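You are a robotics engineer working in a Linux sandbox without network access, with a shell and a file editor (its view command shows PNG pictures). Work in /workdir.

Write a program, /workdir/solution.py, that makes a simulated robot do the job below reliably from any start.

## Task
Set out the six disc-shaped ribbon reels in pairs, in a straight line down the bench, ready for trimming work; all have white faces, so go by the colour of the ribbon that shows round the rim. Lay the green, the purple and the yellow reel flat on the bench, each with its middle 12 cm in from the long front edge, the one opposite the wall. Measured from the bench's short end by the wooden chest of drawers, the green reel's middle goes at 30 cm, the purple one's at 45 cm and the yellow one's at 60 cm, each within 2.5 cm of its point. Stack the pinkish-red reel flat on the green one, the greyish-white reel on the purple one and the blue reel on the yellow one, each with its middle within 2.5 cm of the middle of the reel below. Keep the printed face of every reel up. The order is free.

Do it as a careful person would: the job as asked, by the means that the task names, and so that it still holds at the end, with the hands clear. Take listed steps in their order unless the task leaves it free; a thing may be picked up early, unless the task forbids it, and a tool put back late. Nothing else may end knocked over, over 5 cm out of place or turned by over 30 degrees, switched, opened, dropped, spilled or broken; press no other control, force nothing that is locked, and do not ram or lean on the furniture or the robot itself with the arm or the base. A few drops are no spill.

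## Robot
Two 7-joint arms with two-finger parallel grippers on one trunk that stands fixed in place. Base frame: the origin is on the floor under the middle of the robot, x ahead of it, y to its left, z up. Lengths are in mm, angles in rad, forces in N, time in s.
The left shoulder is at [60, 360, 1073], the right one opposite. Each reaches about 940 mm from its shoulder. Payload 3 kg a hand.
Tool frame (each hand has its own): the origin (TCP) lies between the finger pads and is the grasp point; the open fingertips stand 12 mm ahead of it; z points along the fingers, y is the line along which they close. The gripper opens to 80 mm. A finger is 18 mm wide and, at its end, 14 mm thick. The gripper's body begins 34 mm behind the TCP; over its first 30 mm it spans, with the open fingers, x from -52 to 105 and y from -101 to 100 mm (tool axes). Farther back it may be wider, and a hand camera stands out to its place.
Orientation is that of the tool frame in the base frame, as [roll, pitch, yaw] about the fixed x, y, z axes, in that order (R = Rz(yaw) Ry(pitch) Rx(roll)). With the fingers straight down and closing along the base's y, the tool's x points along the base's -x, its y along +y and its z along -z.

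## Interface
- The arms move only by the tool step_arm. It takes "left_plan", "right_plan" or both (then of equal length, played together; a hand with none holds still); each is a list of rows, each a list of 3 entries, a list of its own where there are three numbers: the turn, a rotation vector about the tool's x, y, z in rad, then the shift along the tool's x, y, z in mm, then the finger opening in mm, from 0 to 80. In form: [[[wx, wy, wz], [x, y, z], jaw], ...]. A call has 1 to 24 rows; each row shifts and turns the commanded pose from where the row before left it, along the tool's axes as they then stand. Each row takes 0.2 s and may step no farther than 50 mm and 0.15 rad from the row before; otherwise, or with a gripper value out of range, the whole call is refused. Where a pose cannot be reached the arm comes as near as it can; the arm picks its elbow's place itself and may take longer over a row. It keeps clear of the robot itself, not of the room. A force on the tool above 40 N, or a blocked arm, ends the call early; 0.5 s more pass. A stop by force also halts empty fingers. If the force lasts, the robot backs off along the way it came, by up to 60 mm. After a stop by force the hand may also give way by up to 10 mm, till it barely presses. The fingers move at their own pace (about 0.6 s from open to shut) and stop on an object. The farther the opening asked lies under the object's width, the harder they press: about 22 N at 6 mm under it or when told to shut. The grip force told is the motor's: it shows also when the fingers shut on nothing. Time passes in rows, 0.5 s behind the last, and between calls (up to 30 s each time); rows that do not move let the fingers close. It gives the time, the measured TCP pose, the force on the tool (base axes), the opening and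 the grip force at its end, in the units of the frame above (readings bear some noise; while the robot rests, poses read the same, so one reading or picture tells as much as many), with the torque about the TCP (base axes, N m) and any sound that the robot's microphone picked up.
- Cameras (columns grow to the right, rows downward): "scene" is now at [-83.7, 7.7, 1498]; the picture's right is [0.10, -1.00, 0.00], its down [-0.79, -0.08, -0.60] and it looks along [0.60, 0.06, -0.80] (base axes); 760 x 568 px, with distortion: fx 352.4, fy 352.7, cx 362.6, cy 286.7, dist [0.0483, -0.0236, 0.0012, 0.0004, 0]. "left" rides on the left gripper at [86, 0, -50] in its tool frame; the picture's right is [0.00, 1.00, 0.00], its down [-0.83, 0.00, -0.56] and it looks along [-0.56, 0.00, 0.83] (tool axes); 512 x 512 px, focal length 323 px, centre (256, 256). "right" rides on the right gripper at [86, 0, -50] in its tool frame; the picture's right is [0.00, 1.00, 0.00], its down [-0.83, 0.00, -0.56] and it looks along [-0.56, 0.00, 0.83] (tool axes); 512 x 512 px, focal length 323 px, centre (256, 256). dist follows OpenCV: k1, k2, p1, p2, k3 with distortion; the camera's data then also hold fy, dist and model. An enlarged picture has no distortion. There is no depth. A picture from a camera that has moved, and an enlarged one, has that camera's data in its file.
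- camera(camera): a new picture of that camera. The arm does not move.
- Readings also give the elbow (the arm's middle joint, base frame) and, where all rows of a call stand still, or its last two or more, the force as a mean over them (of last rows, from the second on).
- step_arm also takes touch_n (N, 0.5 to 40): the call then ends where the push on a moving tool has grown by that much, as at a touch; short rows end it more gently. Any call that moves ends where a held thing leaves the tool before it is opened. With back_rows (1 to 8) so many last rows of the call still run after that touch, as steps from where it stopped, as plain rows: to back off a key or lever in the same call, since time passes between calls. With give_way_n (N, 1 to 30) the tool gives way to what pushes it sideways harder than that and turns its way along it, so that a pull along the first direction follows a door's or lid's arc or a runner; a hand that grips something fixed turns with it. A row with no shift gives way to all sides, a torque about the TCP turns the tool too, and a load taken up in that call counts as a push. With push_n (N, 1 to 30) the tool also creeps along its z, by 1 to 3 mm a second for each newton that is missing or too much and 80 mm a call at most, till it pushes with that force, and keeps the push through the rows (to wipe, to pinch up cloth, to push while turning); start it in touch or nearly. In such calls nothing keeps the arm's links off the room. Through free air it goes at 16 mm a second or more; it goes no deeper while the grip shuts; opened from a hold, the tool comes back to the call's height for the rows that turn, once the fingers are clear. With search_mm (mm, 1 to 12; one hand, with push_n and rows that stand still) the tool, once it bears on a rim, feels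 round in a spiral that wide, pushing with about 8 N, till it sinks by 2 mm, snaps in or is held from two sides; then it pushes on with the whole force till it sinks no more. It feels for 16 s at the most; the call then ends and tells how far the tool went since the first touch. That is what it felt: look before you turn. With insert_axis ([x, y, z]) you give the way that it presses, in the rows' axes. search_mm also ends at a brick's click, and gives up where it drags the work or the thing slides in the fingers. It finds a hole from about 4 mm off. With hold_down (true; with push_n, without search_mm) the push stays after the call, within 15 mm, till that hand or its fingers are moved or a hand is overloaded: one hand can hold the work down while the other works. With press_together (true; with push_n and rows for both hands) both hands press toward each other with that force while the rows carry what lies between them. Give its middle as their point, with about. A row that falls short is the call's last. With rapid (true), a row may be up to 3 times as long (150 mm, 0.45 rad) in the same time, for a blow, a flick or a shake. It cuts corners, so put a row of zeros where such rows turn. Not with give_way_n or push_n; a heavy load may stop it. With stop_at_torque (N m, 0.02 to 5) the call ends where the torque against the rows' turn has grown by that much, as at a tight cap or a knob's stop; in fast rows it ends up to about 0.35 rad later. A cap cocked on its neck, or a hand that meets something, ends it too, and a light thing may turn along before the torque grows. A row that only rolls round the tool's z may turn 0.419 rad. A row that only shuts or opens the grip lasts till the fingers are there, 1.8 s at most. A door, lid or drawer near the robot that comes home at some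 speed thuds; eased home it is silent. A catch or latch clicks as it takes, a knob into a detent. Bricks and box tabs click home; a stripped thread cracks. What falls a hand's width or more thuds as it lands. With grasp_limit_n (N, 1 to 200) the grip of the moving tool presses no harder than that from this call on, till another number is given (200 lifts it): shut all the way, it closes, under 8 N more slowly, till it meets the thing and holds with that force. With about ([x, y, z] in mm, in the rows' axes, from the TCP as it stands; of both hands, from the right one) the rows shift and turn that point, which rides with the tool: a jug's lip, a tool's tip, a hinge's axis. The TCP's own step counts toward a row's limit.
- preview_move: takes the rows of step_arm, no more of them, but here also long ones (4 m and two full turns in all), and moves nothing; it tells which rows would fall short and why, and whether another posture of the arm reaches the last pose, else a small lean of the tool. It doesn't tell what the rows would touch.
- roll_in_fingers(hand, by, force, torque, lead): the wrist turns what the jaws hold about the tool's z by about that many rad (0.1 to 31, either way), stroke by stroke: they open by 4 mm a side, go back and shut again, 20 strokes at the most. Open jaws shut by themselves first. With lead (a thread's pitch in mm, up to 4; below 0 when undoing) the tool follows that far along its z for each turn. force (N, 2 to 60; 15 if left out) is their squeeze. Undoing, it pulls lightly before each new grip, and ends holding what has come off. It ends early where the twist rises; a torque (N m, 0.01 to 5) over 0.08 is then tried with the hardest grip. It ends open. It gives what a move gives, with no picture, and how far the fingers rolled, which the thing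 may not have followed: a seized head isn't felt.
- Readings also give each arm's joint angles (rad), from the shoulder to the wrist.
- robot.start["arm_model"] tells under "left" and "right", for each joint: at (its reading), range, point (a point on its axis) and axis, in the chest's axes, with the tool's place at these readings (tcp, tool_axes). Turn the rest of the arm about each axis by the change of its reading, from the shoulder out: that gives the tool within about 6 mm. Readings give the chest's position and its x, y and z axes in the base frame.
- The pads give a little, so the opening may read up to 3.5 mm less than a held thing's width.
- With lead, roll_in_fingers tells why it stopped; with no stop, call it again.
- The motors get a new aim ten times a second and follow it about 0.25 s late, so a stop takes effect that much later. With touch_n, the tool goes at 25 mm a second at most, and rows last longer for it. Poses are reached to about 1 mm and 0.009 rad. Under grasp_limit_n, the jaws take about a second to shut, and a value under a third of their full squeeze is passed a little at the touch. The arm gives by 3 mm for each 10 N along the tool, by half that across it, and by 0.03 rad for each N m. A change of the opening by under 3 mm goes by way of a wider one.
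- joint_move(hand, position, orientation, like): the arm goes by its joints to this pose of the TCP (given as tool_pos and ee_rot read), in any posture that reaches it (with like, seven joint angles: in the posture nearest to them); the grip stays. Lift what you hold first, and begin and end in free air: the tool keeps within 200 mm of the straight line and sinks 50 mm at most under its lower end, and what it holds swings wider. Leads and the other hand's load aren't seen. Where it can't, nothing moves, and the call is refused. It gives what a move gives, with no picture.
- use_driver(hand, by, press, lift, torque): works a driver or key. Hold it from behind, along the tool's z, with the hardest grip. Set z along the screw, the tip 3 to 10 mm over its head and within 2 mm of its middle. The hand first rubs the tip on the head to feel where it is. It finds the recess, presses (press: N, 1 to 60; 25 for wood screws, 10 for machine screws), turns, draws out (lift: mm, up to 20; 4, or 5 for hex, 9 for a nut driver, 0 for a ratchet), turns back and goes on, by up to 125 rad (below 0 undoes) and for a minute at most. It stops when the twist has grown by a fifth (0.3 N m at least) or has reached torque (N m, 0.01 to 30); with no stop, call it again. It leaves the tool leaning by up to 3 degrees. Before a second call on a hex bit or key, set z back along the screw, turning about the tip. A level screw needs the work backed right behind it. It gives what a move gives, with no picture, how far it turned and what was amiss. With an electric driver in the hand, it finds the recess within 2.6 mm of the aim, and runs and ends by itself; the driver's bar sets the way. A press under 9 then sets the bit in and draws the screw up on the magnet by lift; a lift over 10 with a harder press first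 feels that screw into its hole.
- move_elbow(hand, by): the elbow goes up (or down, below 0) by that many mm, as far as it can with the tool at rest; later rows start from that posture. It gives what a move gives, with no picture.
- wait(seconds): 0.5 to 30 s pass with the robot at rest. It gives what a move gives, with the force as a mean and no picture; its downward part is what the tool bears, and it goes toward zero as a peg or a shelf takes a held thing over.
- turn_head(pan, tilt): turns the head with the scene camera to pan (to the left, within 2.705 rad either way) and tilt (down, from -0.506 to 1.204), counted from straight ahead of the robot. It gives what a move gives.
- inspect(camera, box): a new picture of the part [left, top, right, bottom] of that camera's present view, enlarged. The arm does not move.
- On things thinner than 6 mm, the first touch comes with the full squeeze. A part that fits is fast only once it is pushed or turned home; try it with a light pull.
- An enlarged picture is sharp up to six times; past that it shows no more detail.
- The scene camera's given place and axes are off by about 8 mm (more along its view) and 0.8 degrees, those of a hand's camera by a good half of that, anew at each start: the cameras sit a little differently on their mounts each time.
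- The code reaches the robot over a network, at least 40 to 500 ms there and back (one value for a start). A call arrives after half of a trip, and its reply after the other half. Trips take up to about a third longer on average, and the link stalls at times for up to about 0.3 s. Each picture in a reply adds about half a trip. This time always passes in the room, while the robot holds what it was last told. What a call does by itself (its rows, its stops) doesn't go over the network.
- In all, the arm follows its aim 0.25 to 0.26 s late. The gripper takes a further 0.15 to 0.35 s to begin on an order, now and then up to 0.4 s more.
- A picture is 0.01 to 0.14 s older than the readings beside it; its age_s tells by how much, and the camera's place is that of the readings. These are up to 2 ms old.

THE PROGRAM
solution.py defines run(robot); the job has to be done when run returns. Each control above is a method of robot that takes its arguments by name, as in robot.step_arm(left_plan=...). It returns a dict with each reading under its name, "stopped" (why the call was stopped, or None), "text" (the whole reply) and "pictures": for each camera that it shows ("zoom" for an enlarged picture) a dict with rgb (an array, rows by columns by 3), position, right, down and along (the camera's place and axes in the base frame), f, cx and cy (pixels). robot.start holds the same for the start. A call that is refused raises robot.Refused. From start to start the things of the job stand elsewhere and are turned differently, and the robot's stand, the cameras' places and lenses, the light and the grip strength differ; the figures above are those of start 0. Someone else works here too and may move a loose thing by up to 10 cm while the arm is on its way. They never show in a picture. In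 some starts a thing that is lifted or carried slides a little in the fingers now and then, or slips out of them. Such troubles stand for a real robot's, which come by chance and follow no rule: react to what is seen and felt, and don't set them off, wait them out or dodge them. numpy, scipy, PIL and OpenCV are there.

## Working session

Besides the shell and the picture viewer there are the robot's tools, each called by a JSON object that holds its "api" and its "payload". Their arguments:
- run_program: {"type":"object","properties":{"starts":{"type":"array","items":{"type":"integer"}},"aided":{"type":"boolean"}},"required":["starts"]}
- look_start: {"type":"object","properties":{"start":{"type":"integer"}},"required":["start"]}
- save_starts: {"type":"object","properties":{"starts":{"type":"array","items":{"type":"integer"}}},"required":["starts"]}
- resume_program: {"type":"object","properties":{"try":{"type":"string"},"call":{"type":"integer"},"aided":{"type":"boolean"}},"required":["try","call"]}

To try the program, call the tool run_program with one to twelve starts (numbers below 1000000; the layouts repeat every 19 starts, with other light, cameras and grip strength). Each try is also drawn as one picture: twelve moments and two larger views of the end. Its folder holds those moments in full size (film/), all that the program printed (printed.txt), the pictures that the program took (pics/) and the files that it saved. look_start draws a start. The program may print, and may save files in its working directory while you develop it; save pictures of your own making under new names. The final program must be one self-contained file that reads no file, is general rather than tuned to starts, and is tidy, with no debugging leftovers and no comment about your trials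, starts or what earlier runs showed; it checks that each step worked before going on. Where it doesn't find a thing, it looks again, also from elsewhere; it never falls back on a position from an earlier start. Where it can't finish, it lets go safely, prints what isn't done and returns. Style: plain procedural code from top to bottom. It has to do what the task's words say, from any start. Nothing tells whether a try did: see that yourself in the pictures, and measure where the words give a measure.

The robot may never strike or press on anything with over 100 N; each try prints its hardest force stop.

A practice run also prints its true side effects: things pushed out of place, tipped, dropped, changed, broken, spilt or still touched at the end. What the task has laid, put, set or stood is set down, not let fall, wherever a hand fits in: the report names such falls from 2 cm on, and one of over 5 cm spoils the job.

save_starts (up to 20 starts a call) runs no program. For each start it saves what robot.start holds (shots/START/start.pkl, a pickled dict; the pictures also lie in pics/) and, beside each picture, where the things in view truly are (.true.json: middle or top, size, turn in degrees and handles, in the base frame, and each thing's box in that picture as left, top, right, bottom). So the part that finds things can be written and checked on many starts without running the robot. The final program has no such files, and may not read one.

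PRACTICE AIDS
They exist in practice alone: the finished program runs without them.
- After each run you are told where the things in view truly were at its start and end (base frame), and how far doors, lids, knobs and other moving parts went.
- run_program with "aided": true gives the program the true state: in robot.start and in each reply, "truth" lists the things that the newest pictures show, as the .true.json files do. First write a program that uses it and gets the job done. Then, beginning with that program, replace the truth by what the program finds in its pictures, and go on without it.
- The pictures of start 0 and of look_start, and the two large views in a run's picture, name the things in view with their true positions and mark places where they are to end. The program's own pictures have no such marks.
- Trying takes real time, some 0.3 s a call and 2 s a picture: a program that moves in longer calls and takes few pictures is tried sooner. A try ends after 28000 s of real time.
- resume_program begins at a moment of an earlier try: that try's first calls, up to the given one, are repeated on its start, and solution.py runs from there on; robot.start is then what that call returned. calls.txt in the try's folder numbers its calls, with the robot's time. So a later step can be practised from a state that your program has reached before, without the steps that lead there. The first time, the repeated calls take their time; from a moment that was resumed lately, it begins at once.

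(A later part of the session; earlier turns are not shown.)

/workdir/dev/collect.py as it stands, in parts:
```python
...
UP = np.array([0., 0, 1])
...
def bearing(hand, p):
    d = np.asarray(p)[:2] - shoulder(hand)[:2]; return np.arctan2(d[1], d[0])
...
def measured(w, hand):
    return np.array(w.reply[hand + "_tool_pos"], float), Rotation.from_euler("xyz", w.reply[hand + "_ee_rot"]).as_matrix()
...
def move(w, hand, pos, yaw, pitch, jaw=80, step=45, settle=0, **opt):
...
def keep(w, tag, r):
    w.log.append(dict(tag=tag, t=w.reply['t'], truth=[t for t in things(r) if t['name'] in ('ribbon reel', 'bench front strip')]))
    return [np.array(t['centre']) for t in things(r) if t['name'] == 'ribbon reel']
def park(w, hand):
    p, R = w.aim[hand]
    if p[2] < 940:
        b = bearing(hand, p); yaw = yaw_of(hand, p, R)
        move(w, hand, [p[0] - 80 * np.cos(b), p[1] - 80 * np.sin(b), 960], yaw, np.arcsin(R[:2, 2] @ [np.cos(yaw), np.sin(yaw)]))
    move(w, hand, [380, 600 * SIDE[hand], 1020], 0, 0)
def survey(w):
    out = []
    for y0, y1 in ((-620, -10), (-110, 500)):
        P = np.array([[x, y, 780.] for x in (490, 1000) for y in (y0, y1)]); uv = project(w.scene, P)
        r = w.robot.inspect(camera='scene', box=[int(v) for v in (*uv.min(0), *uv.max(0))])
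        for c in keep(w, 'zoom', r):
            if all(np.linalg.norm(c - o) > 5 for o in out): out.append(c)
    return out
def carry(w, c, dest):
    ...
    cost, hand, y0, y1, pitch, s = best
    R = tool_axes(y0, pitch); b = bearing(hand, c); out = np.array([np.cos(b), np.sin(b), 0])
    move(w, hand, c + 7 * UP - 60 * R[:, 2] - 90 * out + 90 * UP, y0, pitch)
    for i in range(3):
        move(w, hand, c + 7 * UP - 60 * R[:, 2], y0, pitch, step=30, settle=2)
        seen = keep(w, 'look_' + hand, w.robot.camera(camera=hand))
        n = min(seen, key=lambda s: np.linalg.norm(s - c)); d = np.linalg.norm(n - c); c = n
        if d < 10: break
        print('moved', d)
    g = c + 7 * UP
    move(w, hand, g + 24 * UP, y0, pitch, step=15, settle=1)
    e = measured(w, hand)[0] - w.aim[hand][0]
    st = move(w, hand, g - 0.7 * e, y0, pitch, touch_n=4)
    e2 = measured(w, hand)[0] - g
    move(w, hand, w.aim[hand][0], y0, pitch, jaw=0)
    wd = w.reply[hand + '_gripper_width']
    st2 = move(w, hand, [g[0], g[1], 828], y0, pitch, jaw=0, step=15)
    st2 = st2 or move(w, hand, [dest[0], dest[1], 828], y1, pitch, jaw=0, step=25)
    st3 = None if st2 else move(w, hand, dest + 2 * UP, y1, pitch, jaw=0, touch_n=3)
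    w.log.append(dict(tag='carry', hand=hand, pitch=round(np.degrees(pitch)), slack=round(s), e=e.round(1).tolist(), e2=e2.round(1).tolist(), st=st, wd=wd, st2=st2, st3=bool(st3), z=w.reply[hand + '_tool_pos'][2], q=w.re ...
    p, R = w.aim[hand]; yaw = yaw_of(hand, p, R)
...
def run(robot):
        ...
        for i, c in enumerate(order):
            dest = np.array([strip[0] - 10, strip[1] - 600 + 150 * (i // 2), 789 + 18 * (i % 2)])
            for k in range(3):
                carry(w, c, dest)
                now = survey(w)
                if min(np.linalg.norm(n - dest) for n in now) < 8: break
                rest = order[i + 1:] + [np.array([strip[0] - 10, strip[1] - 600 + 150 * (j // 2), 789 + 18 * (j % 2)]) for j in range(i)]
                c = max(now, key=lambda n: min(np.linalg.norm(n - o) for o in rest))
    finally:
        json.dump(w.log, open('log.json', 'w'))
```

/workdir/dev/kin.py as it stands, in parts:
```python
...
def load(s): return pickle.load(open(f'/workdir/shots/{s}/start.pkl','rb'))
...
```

{"api": "run_program", "payload": {"starts": [2,1,7], "aided": true}}

```text
start 2: the program ran to its end; ended at 271 s after 141 calls; force stops 0; side effects: none; picture: runs/004_start2/film.png
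truly, at the start (base frame, mm): ribbon reel middle [665.0, -84.0, 789.0], turned 49.0 degrees; bench front strip top [720.0, 450.0, 780.0], turned -90.0 degrees; ribbon reel middle [670.0, 280.0, 789.0], turned -90.0 degrees; ribbon reel middle [789.0, 234.0, 789.0], turned 177.0 degrees; ribbon reel middle [803.0, -16.0, 789.0], turned 98.0 degrees; ribbon reel middle [702.0, 407.0, 789.0], turned 79.0 degrees; ribbon reel middle [810.0, 380.0, 789.0], turned -90.0 degrees; iron heat dial middle [905.0, -250.0, 865.0], turned to 0.0 degrees (shut 0.0, open 270.0); iron middle [905.0, -235.0, 862.0], turned -90.0 degrees; silicone iron rest middle [905.0, -226.0, 783.0], turned -90.0 degrees; sewing pedal middle [921.0, 70.0, 810.0], turned to -0.0 degrees (shut 0.0, open 10.0)
truly, at the end (base frame, mm): ribbon reel middle [711.0, -150.0, 789.0], turned 47.0 degrees; bench front strip top [720.0, 450.0, 780.0], turned -90.0 degrees; ribbon reel middle [713.0, 1.0, 789.0], turned -112.0 degrees; ribbon reel middle [712.0, 150.0, 789.0], turned 169.0 degrees; ribbon reel middle [710.0, -150.0, 808.0], turned 91.0 degrees; ribbon reel middle [709.0, 0.0, 808.0], turned 46.0 degrees; ribbon reel middle [711.0, 151.0, 808.0], turned -109.0 degrees
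truly, parts that move: iron heat dial turns from 0 (shut) to 270 (open) degrees: 0 at the start, 0 to 0 on the way, 0 at the end; sewing pedal turns from 0 (shut) to 10 (open) degrees: -0 at the start, -0 to -0 on the way, -0 at the end; front machine stitch dial turns from 0 (shut) to 180 (open) degrees: 0 at the start, 0 to 0 on the way, 0 at the end; front machine stitch length dial turns from 0 (shut) to 120 (open) degrees: 40 at the start, 40 to 40 on the way, 40 at the end; front machine reverse lever slides from 0 (shut) to 13 (open) mm: -0 at the start, -0 to -0 on the way, -0 at the end; front machine power switch turns from 0 (shut) to 24 (open) degrees: -0 at the start, -0 to -0 on the way, -0 at the end; front machine handwheel turns from 0 (shut) to 360 (open) degrees: -0 at the start, -0 to -0 on the way, -0 at the end; tweezers leg turns from 0 (shut) to 3 (open) degrees: -0 at the start, -0 to -0 on the way, -0 at the end

start 1: the program ran to its end; ended at 342 s after 170 calls; force stops 0; side effects: none; picture: runs/004_start1/film.png
truly, at the start (base frame, mm): ribbon reel middle [707.0, -269.0, 789.0], turned -150.0 degrees; bench front strip top [770.0, 400.0, 780.0], turned -90.0 degrees; ribbon reel middle [720.0, 230.0, 789.0], turned -90.0 degrees; ribbon reel middle [860.0, 200.0, 789.0], turned -90.0 degrees; ribbon reel middle [860.0, 20.0, 789.0], turned -90.0 degrees; ribbon reel middle [745.0, 354.0, 789.0], turned -81.0 degrees; ribbon reel middle [882.0, 314.0, 789.0], turned -94.0 degrees; iron heat dial middle [955.0, -300.0, 865.0], turned to 0.0 degrees (shut 0.0, open 270.0); iron middle [955.0, -285.0, 862.0], turned -90.0 degrees; silicone iron rest middle [955.0, -276.0, 783.0], turned -90.0 degrees
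truly, at the end (base frame, mm): ribbon reel middle [761.0, -200.0, 789.0], turned -146.0 degrees; bench front strip top [770.0, 400.0, 780.0], turned -90.0 degrees; ribbon reel middle [761.0, -47.0, 789.0], turned -108.0 degrees; ribbon reel middle [758.0, 87.0, 789.0], turned -99.0 degrees; ribbon reel middle [761.0, -198.0, 808.0], turned -102.0 degrees; ribbon reel middle [758.0, -50.0, 808.0], turned -111.0 degrees; ribbon reel middle [809.0, 207.0, 789.0], turned -107.0 degrees
truly, parts that move: iron heat dial turns from 0 (shut) to 270 (open) degrees: 0 at the start, 0 to 0 on the way, 0 at the end; front machine stitch dial turns from 0 (shut) to 180 (open) degrees: 0 at the start, 0 to 0 on the way, 0 at the end; front machine stitch length dial turns from 0 (shut) to 120 (open) degrees: 40 at the start, 40 to 40 on the way, 40 at the end; front machine reverse lever slides from 0 (shut) to 13 (open) mm: -0 at the start, -0 to -0 on the way, -0 at the end; sewing pedal turns from 0 (shut) to 10 (open) degrees: -0 at the start, -0 to -0 on the way, -0 at the end; front machine power switch turns from 0 (shut) to 24 (open) degrees: -0 at the start, -0 to -0 on the way, -0 at the end; front machine handwheel turns from 0 (shut) to 360 (open) degrees: -0 at the start, -0 to -0 on the way, -0 at the end; tweezers leg turns from 0 (shut) to 3 (open) degrees: -0 at the start, -0 to -0 on the way, -0 at the end

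start 7: the program ran to its end; ended at 309 s after 154 calls; force stops 0; side effects: none; picture: runs/004_start7/film.png
truly, at the start (base frame, mm): ribbon reel middle [729.0, -173.0, 789.0], turned 116.0 degrees; bench front strip top [770.0, 350.0, 780.0], turned -90.0 degrees; ribbon reel middle [720.0, 180.0, 789.0], turned -90.0 degrees; ribbon reel middle [870.0, 140.0, 789.0], turned 11.0 degrees; ribbon reel middle [860.0, -30.0, 789.0], turned -90.0 degrees; ribbon reel middle [737.0, 286.0, 789.0], turned -45.0 degrees; ribbon reel middle [882.0, 268.0, 789.0], turned 67.0 degrees; front machine stitch dial middle [1046.0, 192.0, 1010.0], turned to 0.0 degrees (shut 0.0, open 180.0); iron heat dial middle [955.0, -350.0, 865.0], turned to 0.0 degrees (shut 0.0, open 270.0); front machine stitch length dial middle [1046.0, 192.0, 944.0], turned to 40.0 degrees (shut 0.0, open 120.0); front machine reverse lever middle [1045.0, 192.0, 890.0], slid to -0.0 (shut 0.0, open 13.0); iron middle [955.0, -335.0, 862.0], turned -90.0 degrees; sewing pedal middle [971.0, -30.0, 810.0], turned to -0.0 degrees (shut 0.0, open 10.0); silicone iron rest middle [955.0, -326.0, 783.0], turned -90.0 degrees; foot control middle [980.0, -30.0, 791.0], turned -90.0 degrees
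truly, at the end (base frame, mm): ribbon reel middle [760.0, -250.0, 789.0], turned 109.0 degrees; bench front strip top [770.0, 350.0, 780.0], turned -90.0 degrees; ribbon reel middle [760.0, -101.0, 789.0], turned -108.0 degrees; ribbon reel middle [762.0, 50.0, 789.0], turned 3.0 degrees; ribbon reel middle [760.0, -250.0, 808.0], turned -103.0 degrees; ribbon reel middle [761.0, -98.0, 808.0], turned -68.0 degrees; ribbon reel middle [761.0, 50.0, 808.0], turned 50.0 degrees
truly, parts that move: front machine stitch dial turns from 0 (shut) to 180 (open) degrees: 0 at the start, 0 to 0 on the way, 0 at the end; iron heat dial turns from 0 (shut) to 270 (open) degrees: 0 at the start, 0 to 0 on the way, 0 at the end; front machine stitch length dial turns from 0 (shut) to 120 (open) degrees: 40 at the start, 40 to 40 on the way, 40 at the end; front machine reverse lever slides from 0 (shut) to 13 (open) mm: -0 at the start, -0 to -0 on the way, -0 at the end; sewing pedal turns from 0 (shut) to 10 (open) degrees: -0 at the start, -0 to -0 on the way, -0 at the end; tweezers leg turns from 0 (shut) to 3 (open) degrees: -0 at the start, -0 to -0 on the way, -0 at the end; front machine bobbin cover slides from 0 (shut) to 32 (open) mm: 0 at the start, 0 to 0 on the way, 0 at the end; front machine power switch turns from 0 (shut) to 24 (open) degrees: -0 at the start, -0 to -0 on the way, -0 at the end
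moved 56.293871780150276
```

```bash
cd /workdir/runs; ls 004_start1; python3 -c "
import json
for s in (2,1,7):
    print('==',s)
    for e in json.load(open(f'004_start{s}/log.json')):
        if e['tag']=='carry': print({k:(v[:60] if isinstance(v,str) else v) for k,v in e.items() if k!='tag'})
        if e['tag']=='err': print('ERR',e['hand'],[round(x) for x in e['e']],[round(x) for x in e['p']], e['text'][:60])
        if e['tag'].startswith('look') and s==1: print('   ',e['t'],[(t['centre'],t['tilt']) for t in e['truth'] if 'centre' in t])
"
```

```text
calls.txt
film
film.png
log.json
pics
printed.txt
solution.py
== 2
{'hand': 'right', 'pitch': 0, 'slack': 120, 'e': [0.3, 0.4, -0.8], 'e2': [1.1, 0.5, 14.6], 'st': 'stopped in row 1 (right hand): the force on the tool changed', 'wd': 0.1, 'st2': None, 'st3': True, 'z': 792.4, 'q': [0.346, 0.787, -0.037, 1.649, 0.04, 0.702, -0.024]}
{'hand': 'right', 'pitch': 0, 'slack': 120, 'e': [-0.1, 0.1, 0.7], 'e2': [-0.1, -0.4, -0.1], 'st': None, 'wd': 70.7, 'st2': None, 'st3': True, 'z': 796.0, 'q': [0.333, 0.782, -0.024, 1.646, 0.026, 0.714, -0.014]}
{'hand': 'right', 'pitch': 15, 'slack': 32, 'e': [0.0, 1.1, -0.7], 'e2': [0.1, 0.0, 0.8], 'st': None, 'wd': 70.7, 'st2': None, 'st3': True, 'z': 815.1, 'q': [0.337, 0.682, -0.023, 1.869, 0.047, 0.332, -0.04]}
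{'hand': 'left', 'pitch': 0, 'slack': 60, 'e': [0.6, 0.0, -1.5], 'e2': [0.7, -0.1, -0.2], 'st': None, 'wd': 70.5, 'st2': None, 'st3': True, 'z': 795.9, 'q': [0.374, 0.986, 0.182, 1.278, -0.197, 0.897, 0.098]}
{'hand': 'left', 'pitch': 0, 'slack': 62, 'e': [-0.5, 0.1, 0.3], 'e2': [0.6, 0.2, -1.0], 'st': None, 'wd': 70.3, 'st2': None, 'st3': True, 'z': 813.6, 'q': [0.407, 0.937, 0.136, 1.309, -0.134, 0.902, 0.065]}
{'hand': 'left', 'pitch': 0, 'slack': 63, 'e': [0.7, 0.2, -0.1], 'e2': [-0.2, 0.4, -0.5], 'st': None, 'wd': 70.5, 'st2': None, 'st3': True, 'z': 795.2, 'q': [0.269, 0.789, 0.049, 1.635, -0.058, 0.723, 0.035]}
{'hand': 'left', 'pitch': 0, 'slack': 53, 'e': [-0.5, 1.0, 0.1], 'e2': [-0.3, 0.8, -0.3], 'st': None, 'wd': 71.1, 'st2': None, 'st3': True, 'z': 814.2, 'q': [0.316, 0.745, -0.005, 1.656, 0.005, 0.737, 0.002]}
== 1
    71.9 [([707.0, -269.0, 789.0], 0), ([720.0, 230.0, 789.0], 0), ([860.0, 200.0, 789.0], 0), ([860.0, 20.0, 789.0], 0), ([745.0, 354.0, 789.0], 0), ([882.0, 314.0, 789.0], 0)]
{'hand': 'right', 'pitch': 0, 'slack': 85, 'e': [0.2, 0.1, -1.5], 'e2': [0.2, -0.4, 0.0], 'st': None, 'wd': 71.0, 'st2': None, 'st3': True, 'z': 796.1, 'q': [0.25, 0.885, -0.031, 1.45, 0.03, 0.81, -0.01]}
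    105.5 [([761.0, -200.0, 789.0], 0), ([720.0, 230.0, 789.0], 0), ([860.0, 200.0, 789.0], 0), ([860.0, 20.0, 789.0], 0), ([745.0, 354.0, 789.0], 0), ([882.0, 314.0, 789.0], 0)]
{'hand': 'right', 'pitch': -40, 'slack': 12, 'e': [-1.5, 1.3, 1.2], 'e2': [-0.6, -0.1, 0.1], 'st': None, 'wd': 71.0, 'st2': None, 'st3': True, 'z': 814.5, 'q': [0.377, 0.853, -0.335, 1.785, -0.916, -0.309, -2.142]}
ERR left [-2, -3, 2] [621, 249, 945] t: 136.4
left_tool_pos: [619.3, 246.2, 947.1]
left_ee_rot: [
    139.0 [([761.0, -200.0, 789.0], 0), ([720.0, 230.0, 789.0], 0), ([860.0, 200.0, 789.0], 0), ([761.0, -198.0, 808.0], 0), ([745.0, 354.0, 789.0], 0), ([882.0, 314.0, 789.0], 0)]
{'hand': 'left', 'pitch': 10, 'slack': 25, 'e': [0.2, -3.2, 0.1], 'e2': [-0.6, -0.9, 0.5], 'st': None, 'wd': 69.9, 'st2': 'stopped in row 9 (left hand): the held thing left the tool; ', 'st3': False, 'z': 828.4, 'q': [0.293, 0.808, 0.113, 1.559, -0.136, 0.604, 0.094]}
ERR left [-4, 2, 3] [380, 600, 1020] t: 159.1
left_tool_pos: [376.4, 601.6, 1022.8]
left_ee_rot: 
    167.8 [([761.0, -200.0, 789.0], 0), ([729.0, 177.0, 789.0], 0), ([860.0, 200.0, 789.0], 0), ([761.0, -198.0, 808.0], 0), ([745.0, 354.0, 789.0], 0), ([882.0, 314.0, 789.0], 0)]
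{'hand': 'left', 'pitch': 10, 'slack': 25, 'e': [0.0, 2.1, 0.0], 'e2': [-0.2, 0.3, 0.0], 'st': None, 'wd': 70.1, 'st2': None, 'st3': True, 'z': 796.2, 'q': [0.454, 1.152, 0.124, 1.005, -0.148, 0.82, 0.063]}
    199.1 [([761.0, -200.0, 789.0], 0), ([761.0, -47.0, 789.0], 0), ([860.0, 200.0, 789.0], 0), ([761.0, -198.0, 808.0], 0), ([745.0, 354.0, 789.0], 0), ([882.0, 314.0, 789.0], 0)]
{'hand': 'left', 'pitch': 10, 'slack': 27, 'e': [-0.5, 0.5, 0.2], 'e2': [1.1, -0.7, -0.5], 'st': None, 'wd': 70.4, 'st2': None, 'st3': True, 'z': 813.8, 'q': [0.48, 1.108, 0.086, 1.037, -0.098, 0.82, 0.042]}
ERR left [4, 0, 2] [380, 600, 1020] t: 224.5
left_tool_pos: [383.8, 600.1, 1022.3]
left_ee_rot: 
    231.9 [([761.0, -200.0, 789.0], 0), ([761.0, -47.0, 789.0], 0), ([860.0, 200.0, 789.0], 0), ([761.0, -198.0, 808.0], 0), ([758.0, -50.0, 808.0], 0), ([882.0, 314.0, 789.0], 0)]
{'hand': 'left', 'pitch': 15, 'slack': 34, 'e': [2.0, -0.1, -1.3], 'e2': [-0.6, -1.1, 0.4], 'st': None, 'wd': 69.7, 'st2': None, 'st3': True, 'z': 796.4, 'q': [0.363, 0.88, -0.01, 1.546, 0.017, 0.461, -0.017]}
    263.6 [([761.0, -200.0, 789.0], 0), ([761.0, -47.0, 789.0], 0), ([761.0, 100.0, 789.0], 0), ([761.0, -198.0, 808.0], 0), ([758.0, -50.0, 808.0], 0), ([882.0, 314.0, 789.0], 0)]
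{'hand': 'left', 'pitch': 15, 'slack': 27, 'e': [-0.7, 0.6, 0.0], 'e2': [0.0, -0.5, 1.1], 'st': None, 'wd': 70.8, 'st2': 'stopped in row 10 (left hand): the held thing left the tool;', 'st3': False, 'z': 825.9, 'q': [0.323, 0.857, -0.07, 1.504, 0.103, 0.524, -0.068]}
    292.5 [([761.0, -200.0, 789.0], 0), ([761.0, -47.0, 789.0], 0), ([761.0, 100.0, 789.0], 0), ([761.0, -198.0, 808.0], 0), ([758.0, -50.0, 808.0], 0), ([845.0, 250.0, 789.0], 0)]
{'hand': 'left', 'pitch': 10, 'slack': 43, 'e': [1.3, 1.0, 1.4], 'e2': [0.9, 0.2, -0.2], 'st': None, 'wd': 70.9, 'st2': 'stopped in row 9 (left hand): the held thing left the tool; ', 'st3': False, 'z': 827.9, 'q': [0.407, 0.848, -0.08, 1.484, 0.094, 0.637, -0.058]}
    320.2 [([761.0, -200.0, 789.0], 0), ([761.0, -47.0, 789.0], 0), ([761.0, 100.0, 789.0], 0), ([761.0, -198.0, 808.0], 0), ([758.0, -50.0, 808.0], 0), ([803.0, 177.0, 789.0], 0)]
{'hand': 'left', 'pitch': 0, 'slack': 38, 'e': [-0.8, 1.1, -0.6], 'e2': [0.2, 1.4, 14.6], 'st': 'stopped in row 1 (left hand): the force on the tool changed ', 'wd': 0.0, 'st2': None, 'st3': True, 'z': 810.8, 'q': [0.417, 0.963, -0.086, 1.264, 0.084, 0.92, -0.035]}
== 7
{'hand': 'right', 'pitch': 0, 'slack': 94, 'e': [0.7, -1.0, -0.3], 'e2': [-0.6, 0.1, 0.1], 'st': None, 'wd': 69.7, 'st2': None, 'st3': True, 'z': 796.2, 'q': [0.182, 0.853, -0.031, 1.51, 0.031, 0.778, -0.014]}
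{'hand': 'right', 'pitch': -35, 'slack': 26, 'e': [-0.5, 0.2, -0.5], 'e2': [0.6, 0.2, 0.9], 'st': None, 'wd': 70.9, 'st2': None, 'st3': True, 'z': 821.0, 'q': [0.084, 0.763, -0.049, 1.857, -0.82, -0.129, -2.395]}
{'hand': 'left', 'pitch': -20, 'slack': 26, 'e': [-1.1, -1.0, -0.4], 'e2': [0.0, -0.1, 0.1], 'st': None, 'wd': 70.5, 'st2': None, 'st3': True, 'z': 795.3, 'q': [0.518, 1.189, 0.108, 1.004, -0.154, 0.607, -3.07]}
ERR left [3, 3, -1] [380, 600, 1020] t: 167.1
left_tool_pos: [382.8, 602.7, 1018.8]
left_ee_rot: 
{'hand': 'left', 'pitch': -20, 'slack': 28, 'e': [1.2, 0.7, 0.2], 'e2': [0.6, -0.9, -0.3], 'st': None, 'wd': 70.3, 'st2': 'stopped in row 12 (left hand): the held thing left the tool;', 'st3': False, 'z': 827.1, 'q': [0.464, 0.815, -0.059, 1.618, 0.089, 0.367, -3.18]}
{'hand': 'left', 'pitch': -20, 'slack': 28, 'e': [-0.1, 2.3, 0.2], 'e2': [-0.1, 0.7, -0.7], 'st': None, 'wd': 69.9, 'st2': None, 'st3': True, 'z': 814.1, 'q': [0.639, 1.141, -0.098, 1.04, 0.127, 0.616, -3.192]}
{'hand': 'left', 'pitch': -20, 'slack': 24, 'e': [1.3, 0.3, 0.1], 'e2': [-0.4, 0.8, -0.2], 'st': None, 'wd': 70.7, 'st2': None, 'st3': True, 'z': 803.0, 'q': [0.52, 0.908, -0.113, 1.524, 0.197, 0.37, -3.267]}
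{'hand': 'left', 'pitch': -20, 'slack': 36, 'e': [0.3, -0.3, -0.3], 'e2': [0.1, 0.4, -0.6], 'st': None, 'wd': 70.6, 'st2': None, 'st3': True, 'z': 813.7, 'q': [0.489, 0.881, -0.079, 1.536, 0.134, 0.377, -3.224]}
ERR left [3, 3, 0] [380, 600, 1020] t: 307.9
left_tool_pos: [383.1, 602.7, 1020.4]
left_ee_rot: 
```

View /workdir/runs/004_start1/film.png

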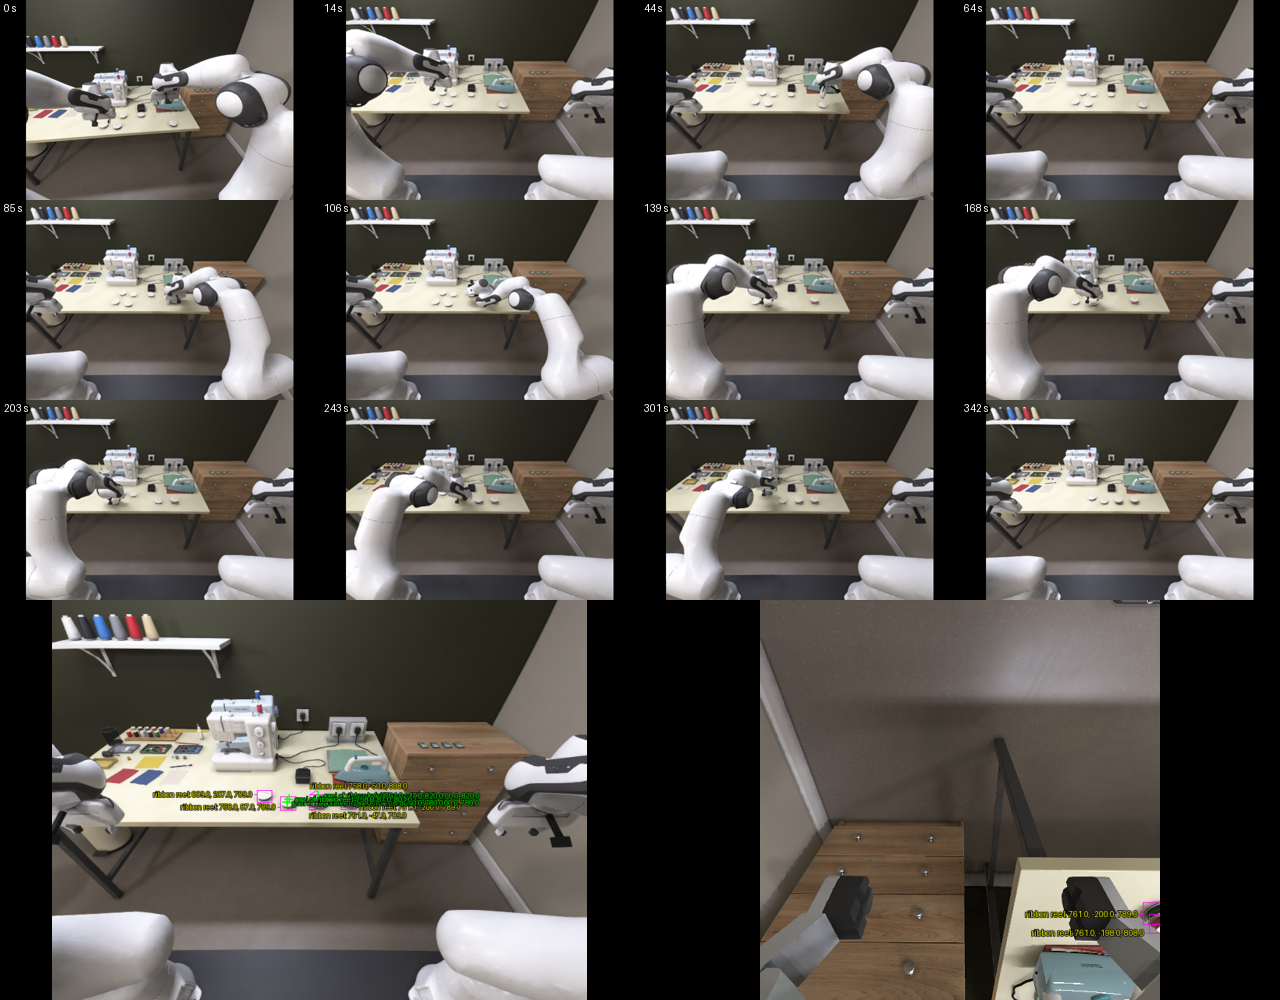

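```bash
cd /workdir; python3 - <<'E'
s=open('dev/collect.py').read()
s=s.replace("""    e = measured(w, hand)[0] - w.aim[hand][0]
""","""    seen = keep(w, 'near_' + hand, w.robot.camera(camera=hand))
    n = min(seen, key=lambda s: np.linalg.norm(s - c))
    if np.linalg.norm(n - c) > 3:
        w.log.append(dict(tag='moved', a=c.tolist(), b=n.tolist()))
        move(w, hand, c + 7 * UP - 60 * R[:, 2], y0, pitch); return carry(w, n, dest)
    e = measured(w, hand)[0] - w.aim[hand][0]
""").replace("print('moved', d)","w.log.append(dict(tag='moved', d=d, b=n.tolist()))")
s=s.replace("""    finally:
""","""        rng = np.random.default_rng(int(abs(robot.start['left_tool_pos'][0]) * 10))
        for j in range(3):
            c = np.array([strip[0] - 10, strip[1] - 600 + 150 * j, 807]); a = rng.uniform(0, 6.28); d = rng.uniform(*((15, 34), (39, 50), (50, 66))[j])
            if j == 1: a = rng.uniform(1.2, 5.0)
            carry(w, c, c + [d * np.cos(a), d * np.sin(a), 0])
        for c in survey(w):
            if c[2] > 791 and c[2] < 807:
                hand = 'left' if c[1] > 0 else 'right'; b = bearing(hand, c)
                move(w, hand, c + 80 * UP, b, 0, settle=2); keep(w, 'lean_' + hand, robot.camera(camera=hand)); park(w, hand)
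    finally:
""")
open('dev/collect.py','w').write(s)
E
cp dev/collect.py solution.py
```

```text
(no output)
```

{"api": "run_program", "payload": {"starts": [3,5,8,9,12,16], "aided": true}}

```text
start 3: the program ran to its end; ended at 372 s after 199 calls; force stops 0; side effects: none; picture: runs/005_start3/film.png
truly, at the start (base frame, mm): ribbon reel middle [633.0, -331.0, 789.0], turned 156.0 degrees; bench front strip top [670.0, 450.0, 780.0], turned -90.0 degrees; ribbon reel middle [603.0, 297.0, 789.0], turned -89.0 degrees; ribbon reel middle [749.0, 252.0, 789.0], turned 166.0 degrees; ribbon reel middle [760.0, 70.0, 789.0], turned -90.0 degrees; ribbon reel middle [630.0, 400.0, 789.0], turned -90.0 degrees; ribbon reel middle [749.0, 362.0, 789.0], turned -138.0 degrees; iron heat dial middle [855.0, -250.0, 865.0], turned to 0.0 degrees (shut 0.0, open 270.0); iron middle [855.0, -235.0, 862.0], turned -90.0 degrees; silicone iron rest middle [855.0, -226.0, 783.0], turned -90.0 degrees; front machine stitch dial middle [946.0, 292.0, 1010.0], turned to 0.0 degrees (shut 0.0, open 180.0); front machine stitch length dial middle [946.0, 292.0, 944.0], turned to 40.0 degrees (shut 0.0, open 120.0)
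truly, at the end (base frame, mm): ribbon reel middle [660.0, -150.0, 789.0], turned 172.0 degrees; bench front strip top [670.0, 450.0, 780.0], turned -90.0 degrees; ribbon reel middle [663.0, 2.0, 789.0], turned -109.0 degrees; ribbon reel middle [660.0, 149.0, 789.0], turned 156.0 degrees; ribbon reel middle [681.0, -162.0, 808.0], turned -109.0 degrees; ribbon reel middle [615.0, 21.0, 802.0], turned -124.0 degrees; ribbon reel middle [690.0, 206.0, 799.0], turned -153.0 degrees
truly, parts that move: iron heat dial turns from 0 (shut) to 270 (open) degrees: 0 at the start, 0 to 0 on the way, 0 at the end; front machine stitch dial turns from 0 (shut) to 180 (open) degrees: 0 at the start, 0 to 0 on the way, 0 at the end; front machine stitch length dial turns from 0 (shut) to 120 (open) degrees: 40 at the start, 40 to 40 on the way, 40 at the end; front machine reverse lever slides from 0 (shut) to 13 (open) mm: -0 at the start, -0 to -0 on the way, -0 at the end; sewing pedal turns from 0 (shut) to 10 (open) degrees: -0 at the start, -0 to -0 on the way, -0 at the end; front machine power switch turns from 0 (shut) to 24 (open) degrees: -0 at the start, -0 to -0 on the way, -0 at the end; tweezers leg turns from 0 (shut) to 3 (open) degrees: -0 at the start, -0 to -0 on the way, -0 at the end; front machine bobbin cover slides from 0 (shut) to 32 (open) mm: 0 at the start, 0 to 0 on the way, 0 at the end

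start 5: the program ran to its end; ended at 340 s after 188 calls; force stops 0; side effects: none; picture: runs/005_start5/film.png
truly, at the start (base frame, mm): ribbon reel middle [686.0, -116.0, 789.0], turned 87.0 degrees; bench front strip top [720.0, 400.0, 780.0], turned -90.0 degrees; ribbon reel middle [677.0, 242.0, 789.0], turned -17.0 degrees; ribbon reel middle [797.0, 213.0, 789.0], turned -176.0 degrees; ribbon reel middle [808.0, 73.0, 789.0], turned -18.0 degrees; ribbon reel middle [680.0, 350.0, 789.0], turned -90.0 degrees; ribbon reel middle [789.0, 333.0, 789.0], turned 132.0 degrees; front machine stitch dial middle [996.0, 242.0, 1010.0], turned to 0.0 degrees (shut 0.0, open 180.0); front machine stitch length dial middle [996.0, 242.0, 944.0], turned to 40.0 degrees (shut 0.0, open 120.0); front machine reverse lever middle [995.0, 242.0, 890.0], slid to -0.0 (shut 0.0, open 13.0)
truly, at the end (base frame, mm): ribbon reel middle [710.0, -200.0, 789.0], turned 82.0 degrees; bench front strip top [720.0, 400.0, 780.0], turned -90.0 degrees; ribbon reel middle [711.0, -45.0, 789.0], turned -38.0 degrees; ribbon reel middle [710.0, 99.0, 789.0], turned 174.0 degrees; ribbon reel middle [701.0, -166.0, 808.0], turned -35.0 degrees; ribbon reel middle [666.0, -78.0, 801.0], turned -124.0 degrees; ribbon reel middle [768.0, 107.0, 800.0], turned 113.0 degrees
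truly, parts that move: front machine stitch dial turns from 0 (shut) to 180 (open) degrees: 0 at the start, 0 to 0 on the way, 0 at the end; front machine stitch length dial turns from 0 (shut) to 120 (open) degrees: 40 at the start, 40 to 40 on the way, 40 at the end; front machine reverse lever slides from 0 (shut) to 13 (open) mm: -0 at the start, -0 to -0 on the way, -0 at the end; tweezers leg turns from 0 (shut) to 3 (open) degrees: -0 at the start, -0 to -0 on the way, -0 at the end; front machine bobbin cover slides from 0 (shut) to 32 (open) mm: 0 at the start, 0 to 0 on the way, 0 at the end; sewing pedal turns from 0 (shut) to 10 (open) degrees: -0 at the start, -0 to -0 on the way, -0 at the end; front machine power switch turns from 0 (shut) to 24 (open) degrees: -0 at the start, -0 to -0 on the way, -0 at the end; iron heat dial turns from 0 (shut) to 270 (open) degrees: 0 at the start, 0 to 0 on the way, 0 at the end

start 8: the program ran to its end; ended at 340 s after 200 calls; force stops 0; side effects: none; picture: runs/005_start8/film.png
truly, at the start (base frame, mm): ribbon reel middle [666.0, -347.0, 789.0], turned -12.0 degrees; bench front strip top [720.0, 400.0, 780.0], turned -90.0 degrees; ribbon reel middle [658.0, 245.0, 789.0], turned 21.0 degrees; ribbon reel middle [810.0, 200.0, 789.0], turned -90.0 degrees; ribbon reel middle [810.0, 20.0, 789.0], turned -90.0 degrees; ribbon reel middle [684.0, 368.0, 789.0], turned 63.0 degrees; ribbon reel middle [830.0, 354.0, 789.0], turned -139.0 degrees; iron heat dial middle [905.0, -300.0, 865.0], turned to 0.0 degrees (shut 0.0, open 270.0); iron middle [905.0, -285.0, 862.0], turned -90.0 degrees; sewing pedal middle [921.0, 20.0, 810.0], turned to -0.0 degrees (shut 0.0, open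 10.0); silicone iron rest middle [905.0, -276.0, 783.0], turned -90.0 degrees; foot control middle [930.0, 20.0, 791.0], turned -90.0 degrees; front machine stitch dial middle [996.0, 242.0, 1010.0], turned to 0.0 degrees (shut 0.0, open 180.0); front machine stitch length dial middle [996.0, 242.0, 944.0], turned to 40.0 degrees (shut 0.0, open 120.0)
truly, at the end (base frame, mm): ribbon reel middle [710.0, -200.0, 789.0], turned 0.0 degrees; bench front strip top [720.0, 400.0, 780.0], turned -90.0 degrees; ribbon reel middle [706.0, -58.0, 789.0], turned 0.0 degrees; ribbon reel middle [711.0, 99.0, 789.0], turned -100.0 degrees; ribbon reel middle [695.0, -178.0, 808.0], turned -100.0 degrees; ribbon reel middle [693.0, -2.0, 801.0], turned 27.0 degrees; ribbon reel middle [752.0, 57.0, 800.0], turned -162.0 degrees
truly, parts that move: iron heat dial turns from 0 (shut) to 270 (open) degrees: 0 at the start, 0 to 0 on the way, 0 at the end; sewing pedal turns from 0 (shut) to 10 (open) degrees: -0 at the start, -0 to -0 on the way, -0 at the end; front machine stitch dial turns from 0 (shut) to 180 (open) degrees: 0 at the start, 0 to 0 on the way, 0 at the end; front machine stitch length dial turns from 0 (shut) to 120 (open) degrees: 40 at the start, 40 to 40 on the way, 40 at the end; front machine reverse lever slides from 0 (shut) to 13 (open) mm: -0 at the start, -0 to -0 on the way, -0 at the end; front machine power switch turns from 0 (shut) to 24 (open) degrees: -0 at the start, -0 to -0 on the way, -0 at the end; tweezers leg turns from 0 (shut) to 3 (open) degrees: -0 at the start, -0 to -0 on the way, -0 at the end; front machine handwheel turns from 0 (shut) to 360 (open) degrees: -0 at the start, -0 to -0 on the way, -0 at the end

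start 9: the program ran to its end; ended at 319 s after 197 calls; force stops 0; side effects: none; picture: runs/005_start9/film.png
truly, at the start (base frame, mm): ribbon reel middle [661.0, -85.0, 789.0], turned -10.0 degrees; bench front strip top [720.0, 400.0, 780.0], turned -90.0 degrees; ribbon reel middle [651.0, 237.0, 789.0], turned 174.0 degrees; ribbon reel middle [810.0, 200.0, 789.0], turned -90.0 degrees; ribbon reel middle [800.0, 62.0, 789.0], turned 96.0 degrees; ribbon reel middle [680.0, 350.0, 789.0], turned -90.0 degrees; ribbon reel middle [785.0, 346.0, 789.0], turned 90.0 degrees; iron heat dial middle [905.0, -300.0, 865.0], turned to 0.0 degrees (shut 0.0, open 270.0); iron middle [905.0, -285.0, 862.0], turned -90.0 degrees; silicone iron rest middle [905.0, -276.0, 783.0], turned -90.0 degrees
truly, at the end (base frame, mm): ribbon reel middle [708.0, -199.0, 789.0], turned -21.0 degrees; bench front strip top [720.0, 400.0, 780.0], turned -90.0 degrees; ribbon reel middle [712.0, -53.0, 789.0], turned 154.0 degrees; ribbon reel middle [711.0, 98.0, 789.0], turned -100.0 degrees; ribbon reel middle [725.0, -227.0, 808.0], turned 75.0 degrees; ribbon reel middle [691.0, -5.0, 802.0], turned -115.0 degrees; ribbon reel middle [699.0, 40.0, 813.0], turned 70.0 degrees
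truly, parts that move: iron heat dial turns from 0 (shut) to 270 (open) degrees: 0 at the start, 0 to 0 on the way, 0 at the end; front machine stitch dial turns from 0 (shut) to 180 (open) degrees: 0 at the start, 0 to 0 on the way, 0 at the end; front machine stitch length dial turns from 0 (shut) to 120 (open) degrees: 40 at the start, 40 to 40 on the way, 40 at the end; front machine reverse lever slides from 0 (shut) to 13 (open) mm: -0 at the start, -0 to -0 on the way, -0 at the end; sewing pedal turns from 0 (shut) to 10 (open) degrees: -0 at the start, -0 to -0 on the way, -0 at the end; front machine power switch turns from 0 (shut) to 24 (open) degrees: -0 at the start, -0 to -0 on the way, -0 at the end; front machine handwheel turns from 0 (shut) to 360 (open) degrees: -0 at the start, -0 to -0 on the way, -0 at the end; tweezers leg turns from 0 (shut) to 3 (open) degrees: -0 at the start, -0 to -0 on the way, -0 at the end

start 12: the program ran to its end; ended at 309 s after 184 calls; force stops 0; side effects: none; picture: runs/005_start12/film.png
truly, at the start (base frame, mm): ribbon reel middle [632.0, -279.0, 789.0], turned -142.0 degrees; bench front strip top [670.0, 350.0, 780.0], turned -90.0 degrees; ribbon reel middle [620.0, 180.0, 789.0], turned -90.0 degrees; ribbon reel middle [741.0, 161.0, 789.0], turned -87.0 degrees; ribbon reel middle [743.0, -109.0, 789.0], turned 90.0 degrees; ribbon reel middle [655.0, 295.0, 789.0], turned -53.0 degrees; ribbon reel middle [774.0, 269.0, 789.0], turned 81.0 degrees; front machine stitch length dial middle [946.0, 192.0, 944.0], turned to 40.0 degrees (shut 0.0, open 120.0); front machine stitch dial middle [946.0, 192.0, 1010.0], turned to 0.0 degrees (shut 0.0, open 180.0); front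 machine reverse lever middle [945.0, 192.0, 890.0], slid to -0.0 (shut 0.0, open 13.0); iron heat dial middle [855.0, -350.0, 865.0], turned to 0.0 degrees (shut 0.0, open 270.0); sewing machine middle [1007.0, 298.0, 949.0], turned -90.0 degrees; tweezers leg middle [1008.0, 314.0, 865.0], turned to -0.0 degrees (shut 0.0, open 3.0); bent tweezers middle [1018.0, 324.0, 865.0], turned 62.0 degrees; sewing pedal middle [871.0, -30.0, 810.0], turned to -0.0 degrees (shut 0.0, open 10.0); front machine handwheel middle [1016.0, 122.0, 1000.0], turned to -0.0 degrees (shut 0.0, open 360.0)
truly, at the end (base frame, mm): ribbon reel middle [661.0, -250.0, 789.0], turned -139.0 degrees; bench front strip top [670.0, 350.0, 780.0], turned -90.0 degrees; ribbon reel middle [661.0, -103.0, 789.0], turned -110.0 degrees; ribbon reel middle [662.0, 50.0, 789.0], turned -98.0 degrees; ribbon reel middle [685.0, -239.0, 808.0], turned 81.0 degrees; ribbon reel middle [611.0, -95.0, 802.0], turned -88.0 degrees; ribbon reel middle [662.0, -15.0, 799.0], turned 55.0 degrees
truly, parts that move: front machine stitch length dial turns from 0 (shut) to 120 (open) degrees: 40 at the start, 40 to 40 on the way, 40 at the end; front machine stitch dial turns from 0 (shut) to 180 (open) degrees: 0 at the start, 0 to 0 on the way, 0 at the end; front machine reverse lever slides from 0 (shut) to 13 (open) mm: -0 at the start, -0 to -0 on the way, -0 at the end; iron heat dial turns from 0 (shut) to 270 (open) degrees: 0 at the start, 0 to 0 on the way, 0 at the end; tweezers leg turns from 0 (shut) to 3 (open) degrees: -0 at the start, -0 to -0 on the way, -0 at the end; sewing pedal turns from 0 (shut) to 10 (open) degrees: -0 at the start, -0 to -0 on the way, -0 at the end; front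 machine handwheel turns from 0 (shut) to 360 (open) degrees: -0 at the start, -0 to -0 on the way, -0 at the end; front machine power switch turns from 0 (shut) to 24 (open) degrees: -0 at the start, -0 to -0 on the way, -0 at the end

start 16: the program ran to its end; ended at 349 s after 188 calls; force stops 0; side effects: none; picture: runs/005_start16/film.png
truly, at the start (base frame, mm): ribbon reel middle [789.0, -235.0, 789.0], turned 17.0 degrees; bench front strip top [770.0, 450.0, 780.0], turned -90.0 degrees; ribbon reel middle [750.0, 266.0, 789.0], turned 129.0 degrees; ribbon reel middle [860.0, 250.0, 789.0], turned -90.0 degrees; ribbon reel middle [861.0, 1.0, 789.0], turned -6.0 degrees; ribbon reel middle [745.0, 420.0, 789.0], turned 90.0 degrees; ribbon reel middle [860.0, 380.0, 789.0], turned -90.0 degrees
truly, at the end (base frame, mm): ribbon reel middle [758.0, -151.0, 789.0], turned 24.0 degrees; bench front strip top [770.0, 450.0, 780.0], turned -90.0 degrees; ribbon reel middle [760.0, -2.0, 789.0], turned 110.0 degrees; ribbon reel middle [760.0, 150.0, 789.0], turned -99.0 degrees; ribbon reel middle [784.0, -160.0, 808.0], turned -23.0 degrees; ribbon reel middle [711.0, -7.0, 803.0], turned 59.0 degrees; ribbon reel middle [822.0, 166.0, 800.0], turned -104.0 degrees
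truly, parts that move: front machine stitch dial turns from 0 (shut) to 180 (open) degrees: 0 at the start, 0 to 0 on the way, 0 at the end; front machine stitch length dial turns from 0 (shut) to 120 (open) degrees: 40 at the start, 40 to 40 on the way, 40 at the end; front machine reverse lever slides from 0 (shut) to 13 (open) mm: -0 at the start, -0 to -0 on the way, -0 at the end; front machine bobbin cover slides from 0 (shut) to 32 (open) mm: 0 at the start, 0 to 0 on the way, 0 at the end; tweezers leg turns from 0 (shut) to 3 (open) degrees: -0 at the start, -0 to -0 on the way, -0 at the end; front machine tension dial turns from 0 (shut) to 200 (open) degrees: 80 at the start, 80 to 80 on the way, 80 at the end; front machine presser foot slides from 0 (shut) to 9 (open) mm: -0 at the start, -0 to -0 on the way, -0 at the end; front machine power switch turns from 0 (shut) to 24 (open) degrees: -0 at the start, -0 to -0 on the way, -0 at the end
```

```bash
cd /workdir; cat > dev/data.py <<'E'
import json, glob, os, numpy as np
from PIL import Image
def loadpic(path):
    p = json.load(open(path[:-4] + '.json'))
    for k in ('position', 'right', 'down', 'along', 'dist'):
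        if k in p: p[k] = np.array(p[k], float)
    p['rgb'] = np.array(Image.open(path).convert('RGB')); p['path'] = path
    return p
def entries(run):
    log = [e for e in json.load(open(run + '/log.json')) if 'truth' in e]
    pics = [p for p in sorted(glob.glob(run + '/pics/*.png')) if not os.path.basename(p).startswith('000')]
    assert len(log) == len(pics), (run, len(log), len(pics))
    for e, p in zip(log, pics): e['path'] = p
    return log
RUNS = sorted(glob.glob('/workdir/runs/00[45]_start*'))
E
cd dev; python3 - <<'E'
from data import *
W=Image.new('RGB',(1520,3*380))
for r in RUNS:
    L=entries(r); print(r,len(L),[ (e['tag'],e.get('a'),e.get('d'),e['b']) for e in json.load(open(r+'/log.json')) if e['tag']=='moved'], [(e['st2'] or '')[-30:] for e in json.load(open(r+'/log.json')) if e['tag']=='carry' and e['st2']], [t['tilt'] for t in [e for e in L if e['tag']=='zoom'][-1]['truth'] if 'tilt' in t])
for i,r in enumerate([RUNS[1],RUNS[6],RUNS[7]]):
    Z=[e for e in entries(r) if e['tag']=='zoom']
    for j,e in enumerate(Z[-2:][::-1] if i else Z[:2][::-1]): W.paste(Image.open(e['path']).crop((0,90,760,470)),(760*j,380*i))
W.save('/tmp/a.png')
E
```

```text
/workdir/runs/004_start1 44 [] ['d pose is now the measured one', 'd pose is now the measured one', 'd pose is now the measured one'] [0, 0, 0, 0, 0, 0]
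/workdir/runs/004_start2 38 [] [] [0, 0, 0, 0, 0, 0]
/workdir/runs/004_start7 39 [] ['d pose is now the measured one'] [0, 0, 0, 0, 0, 0]
/workdir/runs/005_start12 51 [] [] [0, 0, 0, 0, 23, 17]
/workdir/runs/005_start16 52 [('moved', None, 99.24716620639605, [840.0, 98.0, 789.0])] [] [0, 0, 0, 0, 23, 18]
/workdir/runs/005_start3 55 [] ['d pose is now the measured one'] [0, 0, 0, 0, 22, 17]
/workdir/runs/005_start5 52 [('moved', None, 76.53757247260981, [709.0, -189.0, 789.0])] [] [0, 0, 0, 0, 20, 19]
/workdir/runs/005_start8 55 [] ['d pose is now the measured one'] [0, 0, 0, 0, 19, 19]
/workdir/runs/005_start9 54 [] ['d pose is now the measured one'] [0, 0, 0, 0, 23, 9]
```

View /tmp/a.png

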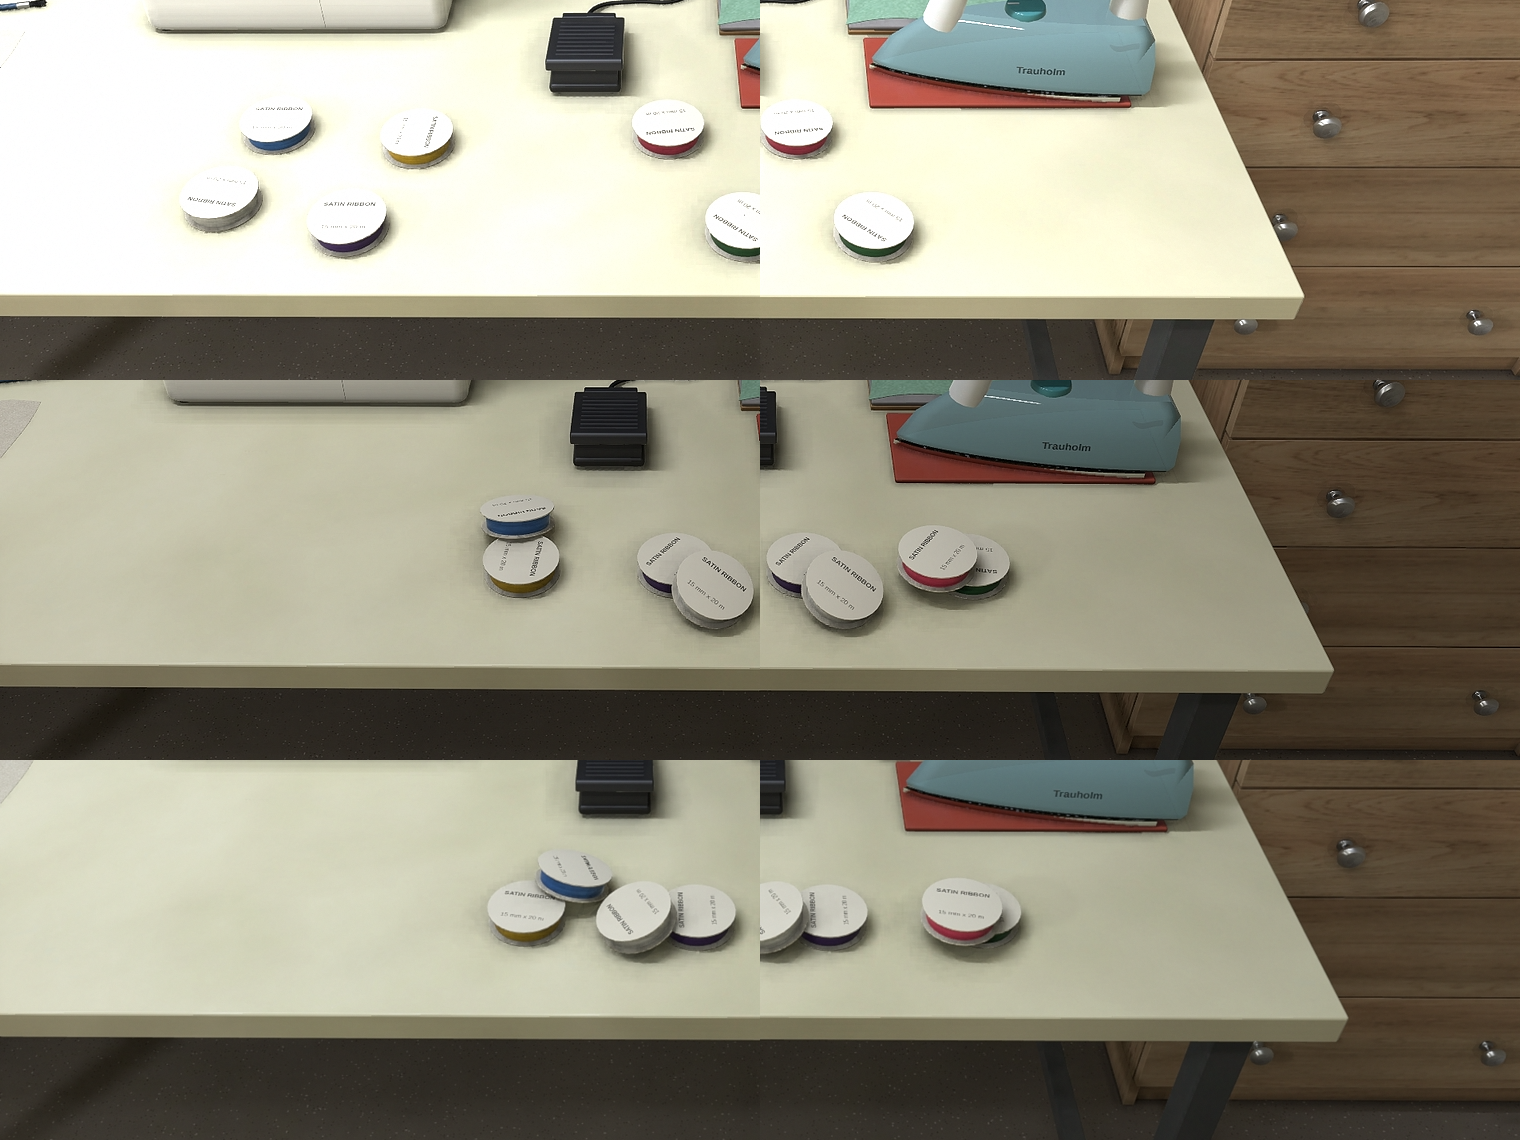

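```bash
cd /workdir/dev; python3 - <<'E'
from data import *
W=Image.new('RGB',(300*6,300*4))
for i,r in enumerate([RUNS[0],RUNS[1],RUNS[4],RUNS[8]]):
    L=entries(r)
    A=[e for e in L if e['tag'].startswith('cal')]; B=[e for e in L if e['tag'].startswith('look')]; C=[e for e in L if e['tag'].startswith(('near','lean'))]
    S=[A[1],A[5],A[6],B[1],B[3],B[5]] if not C else [A[0],B[2],C[1],C[3],C[-3],C[-1]]
    for j,e in enumerate(S): W.paste(Image.open(e['path']).resize((300,300)),(300*j,300*i))
W.save('/tmp/a.png')
E
```

```text
(no output)
```

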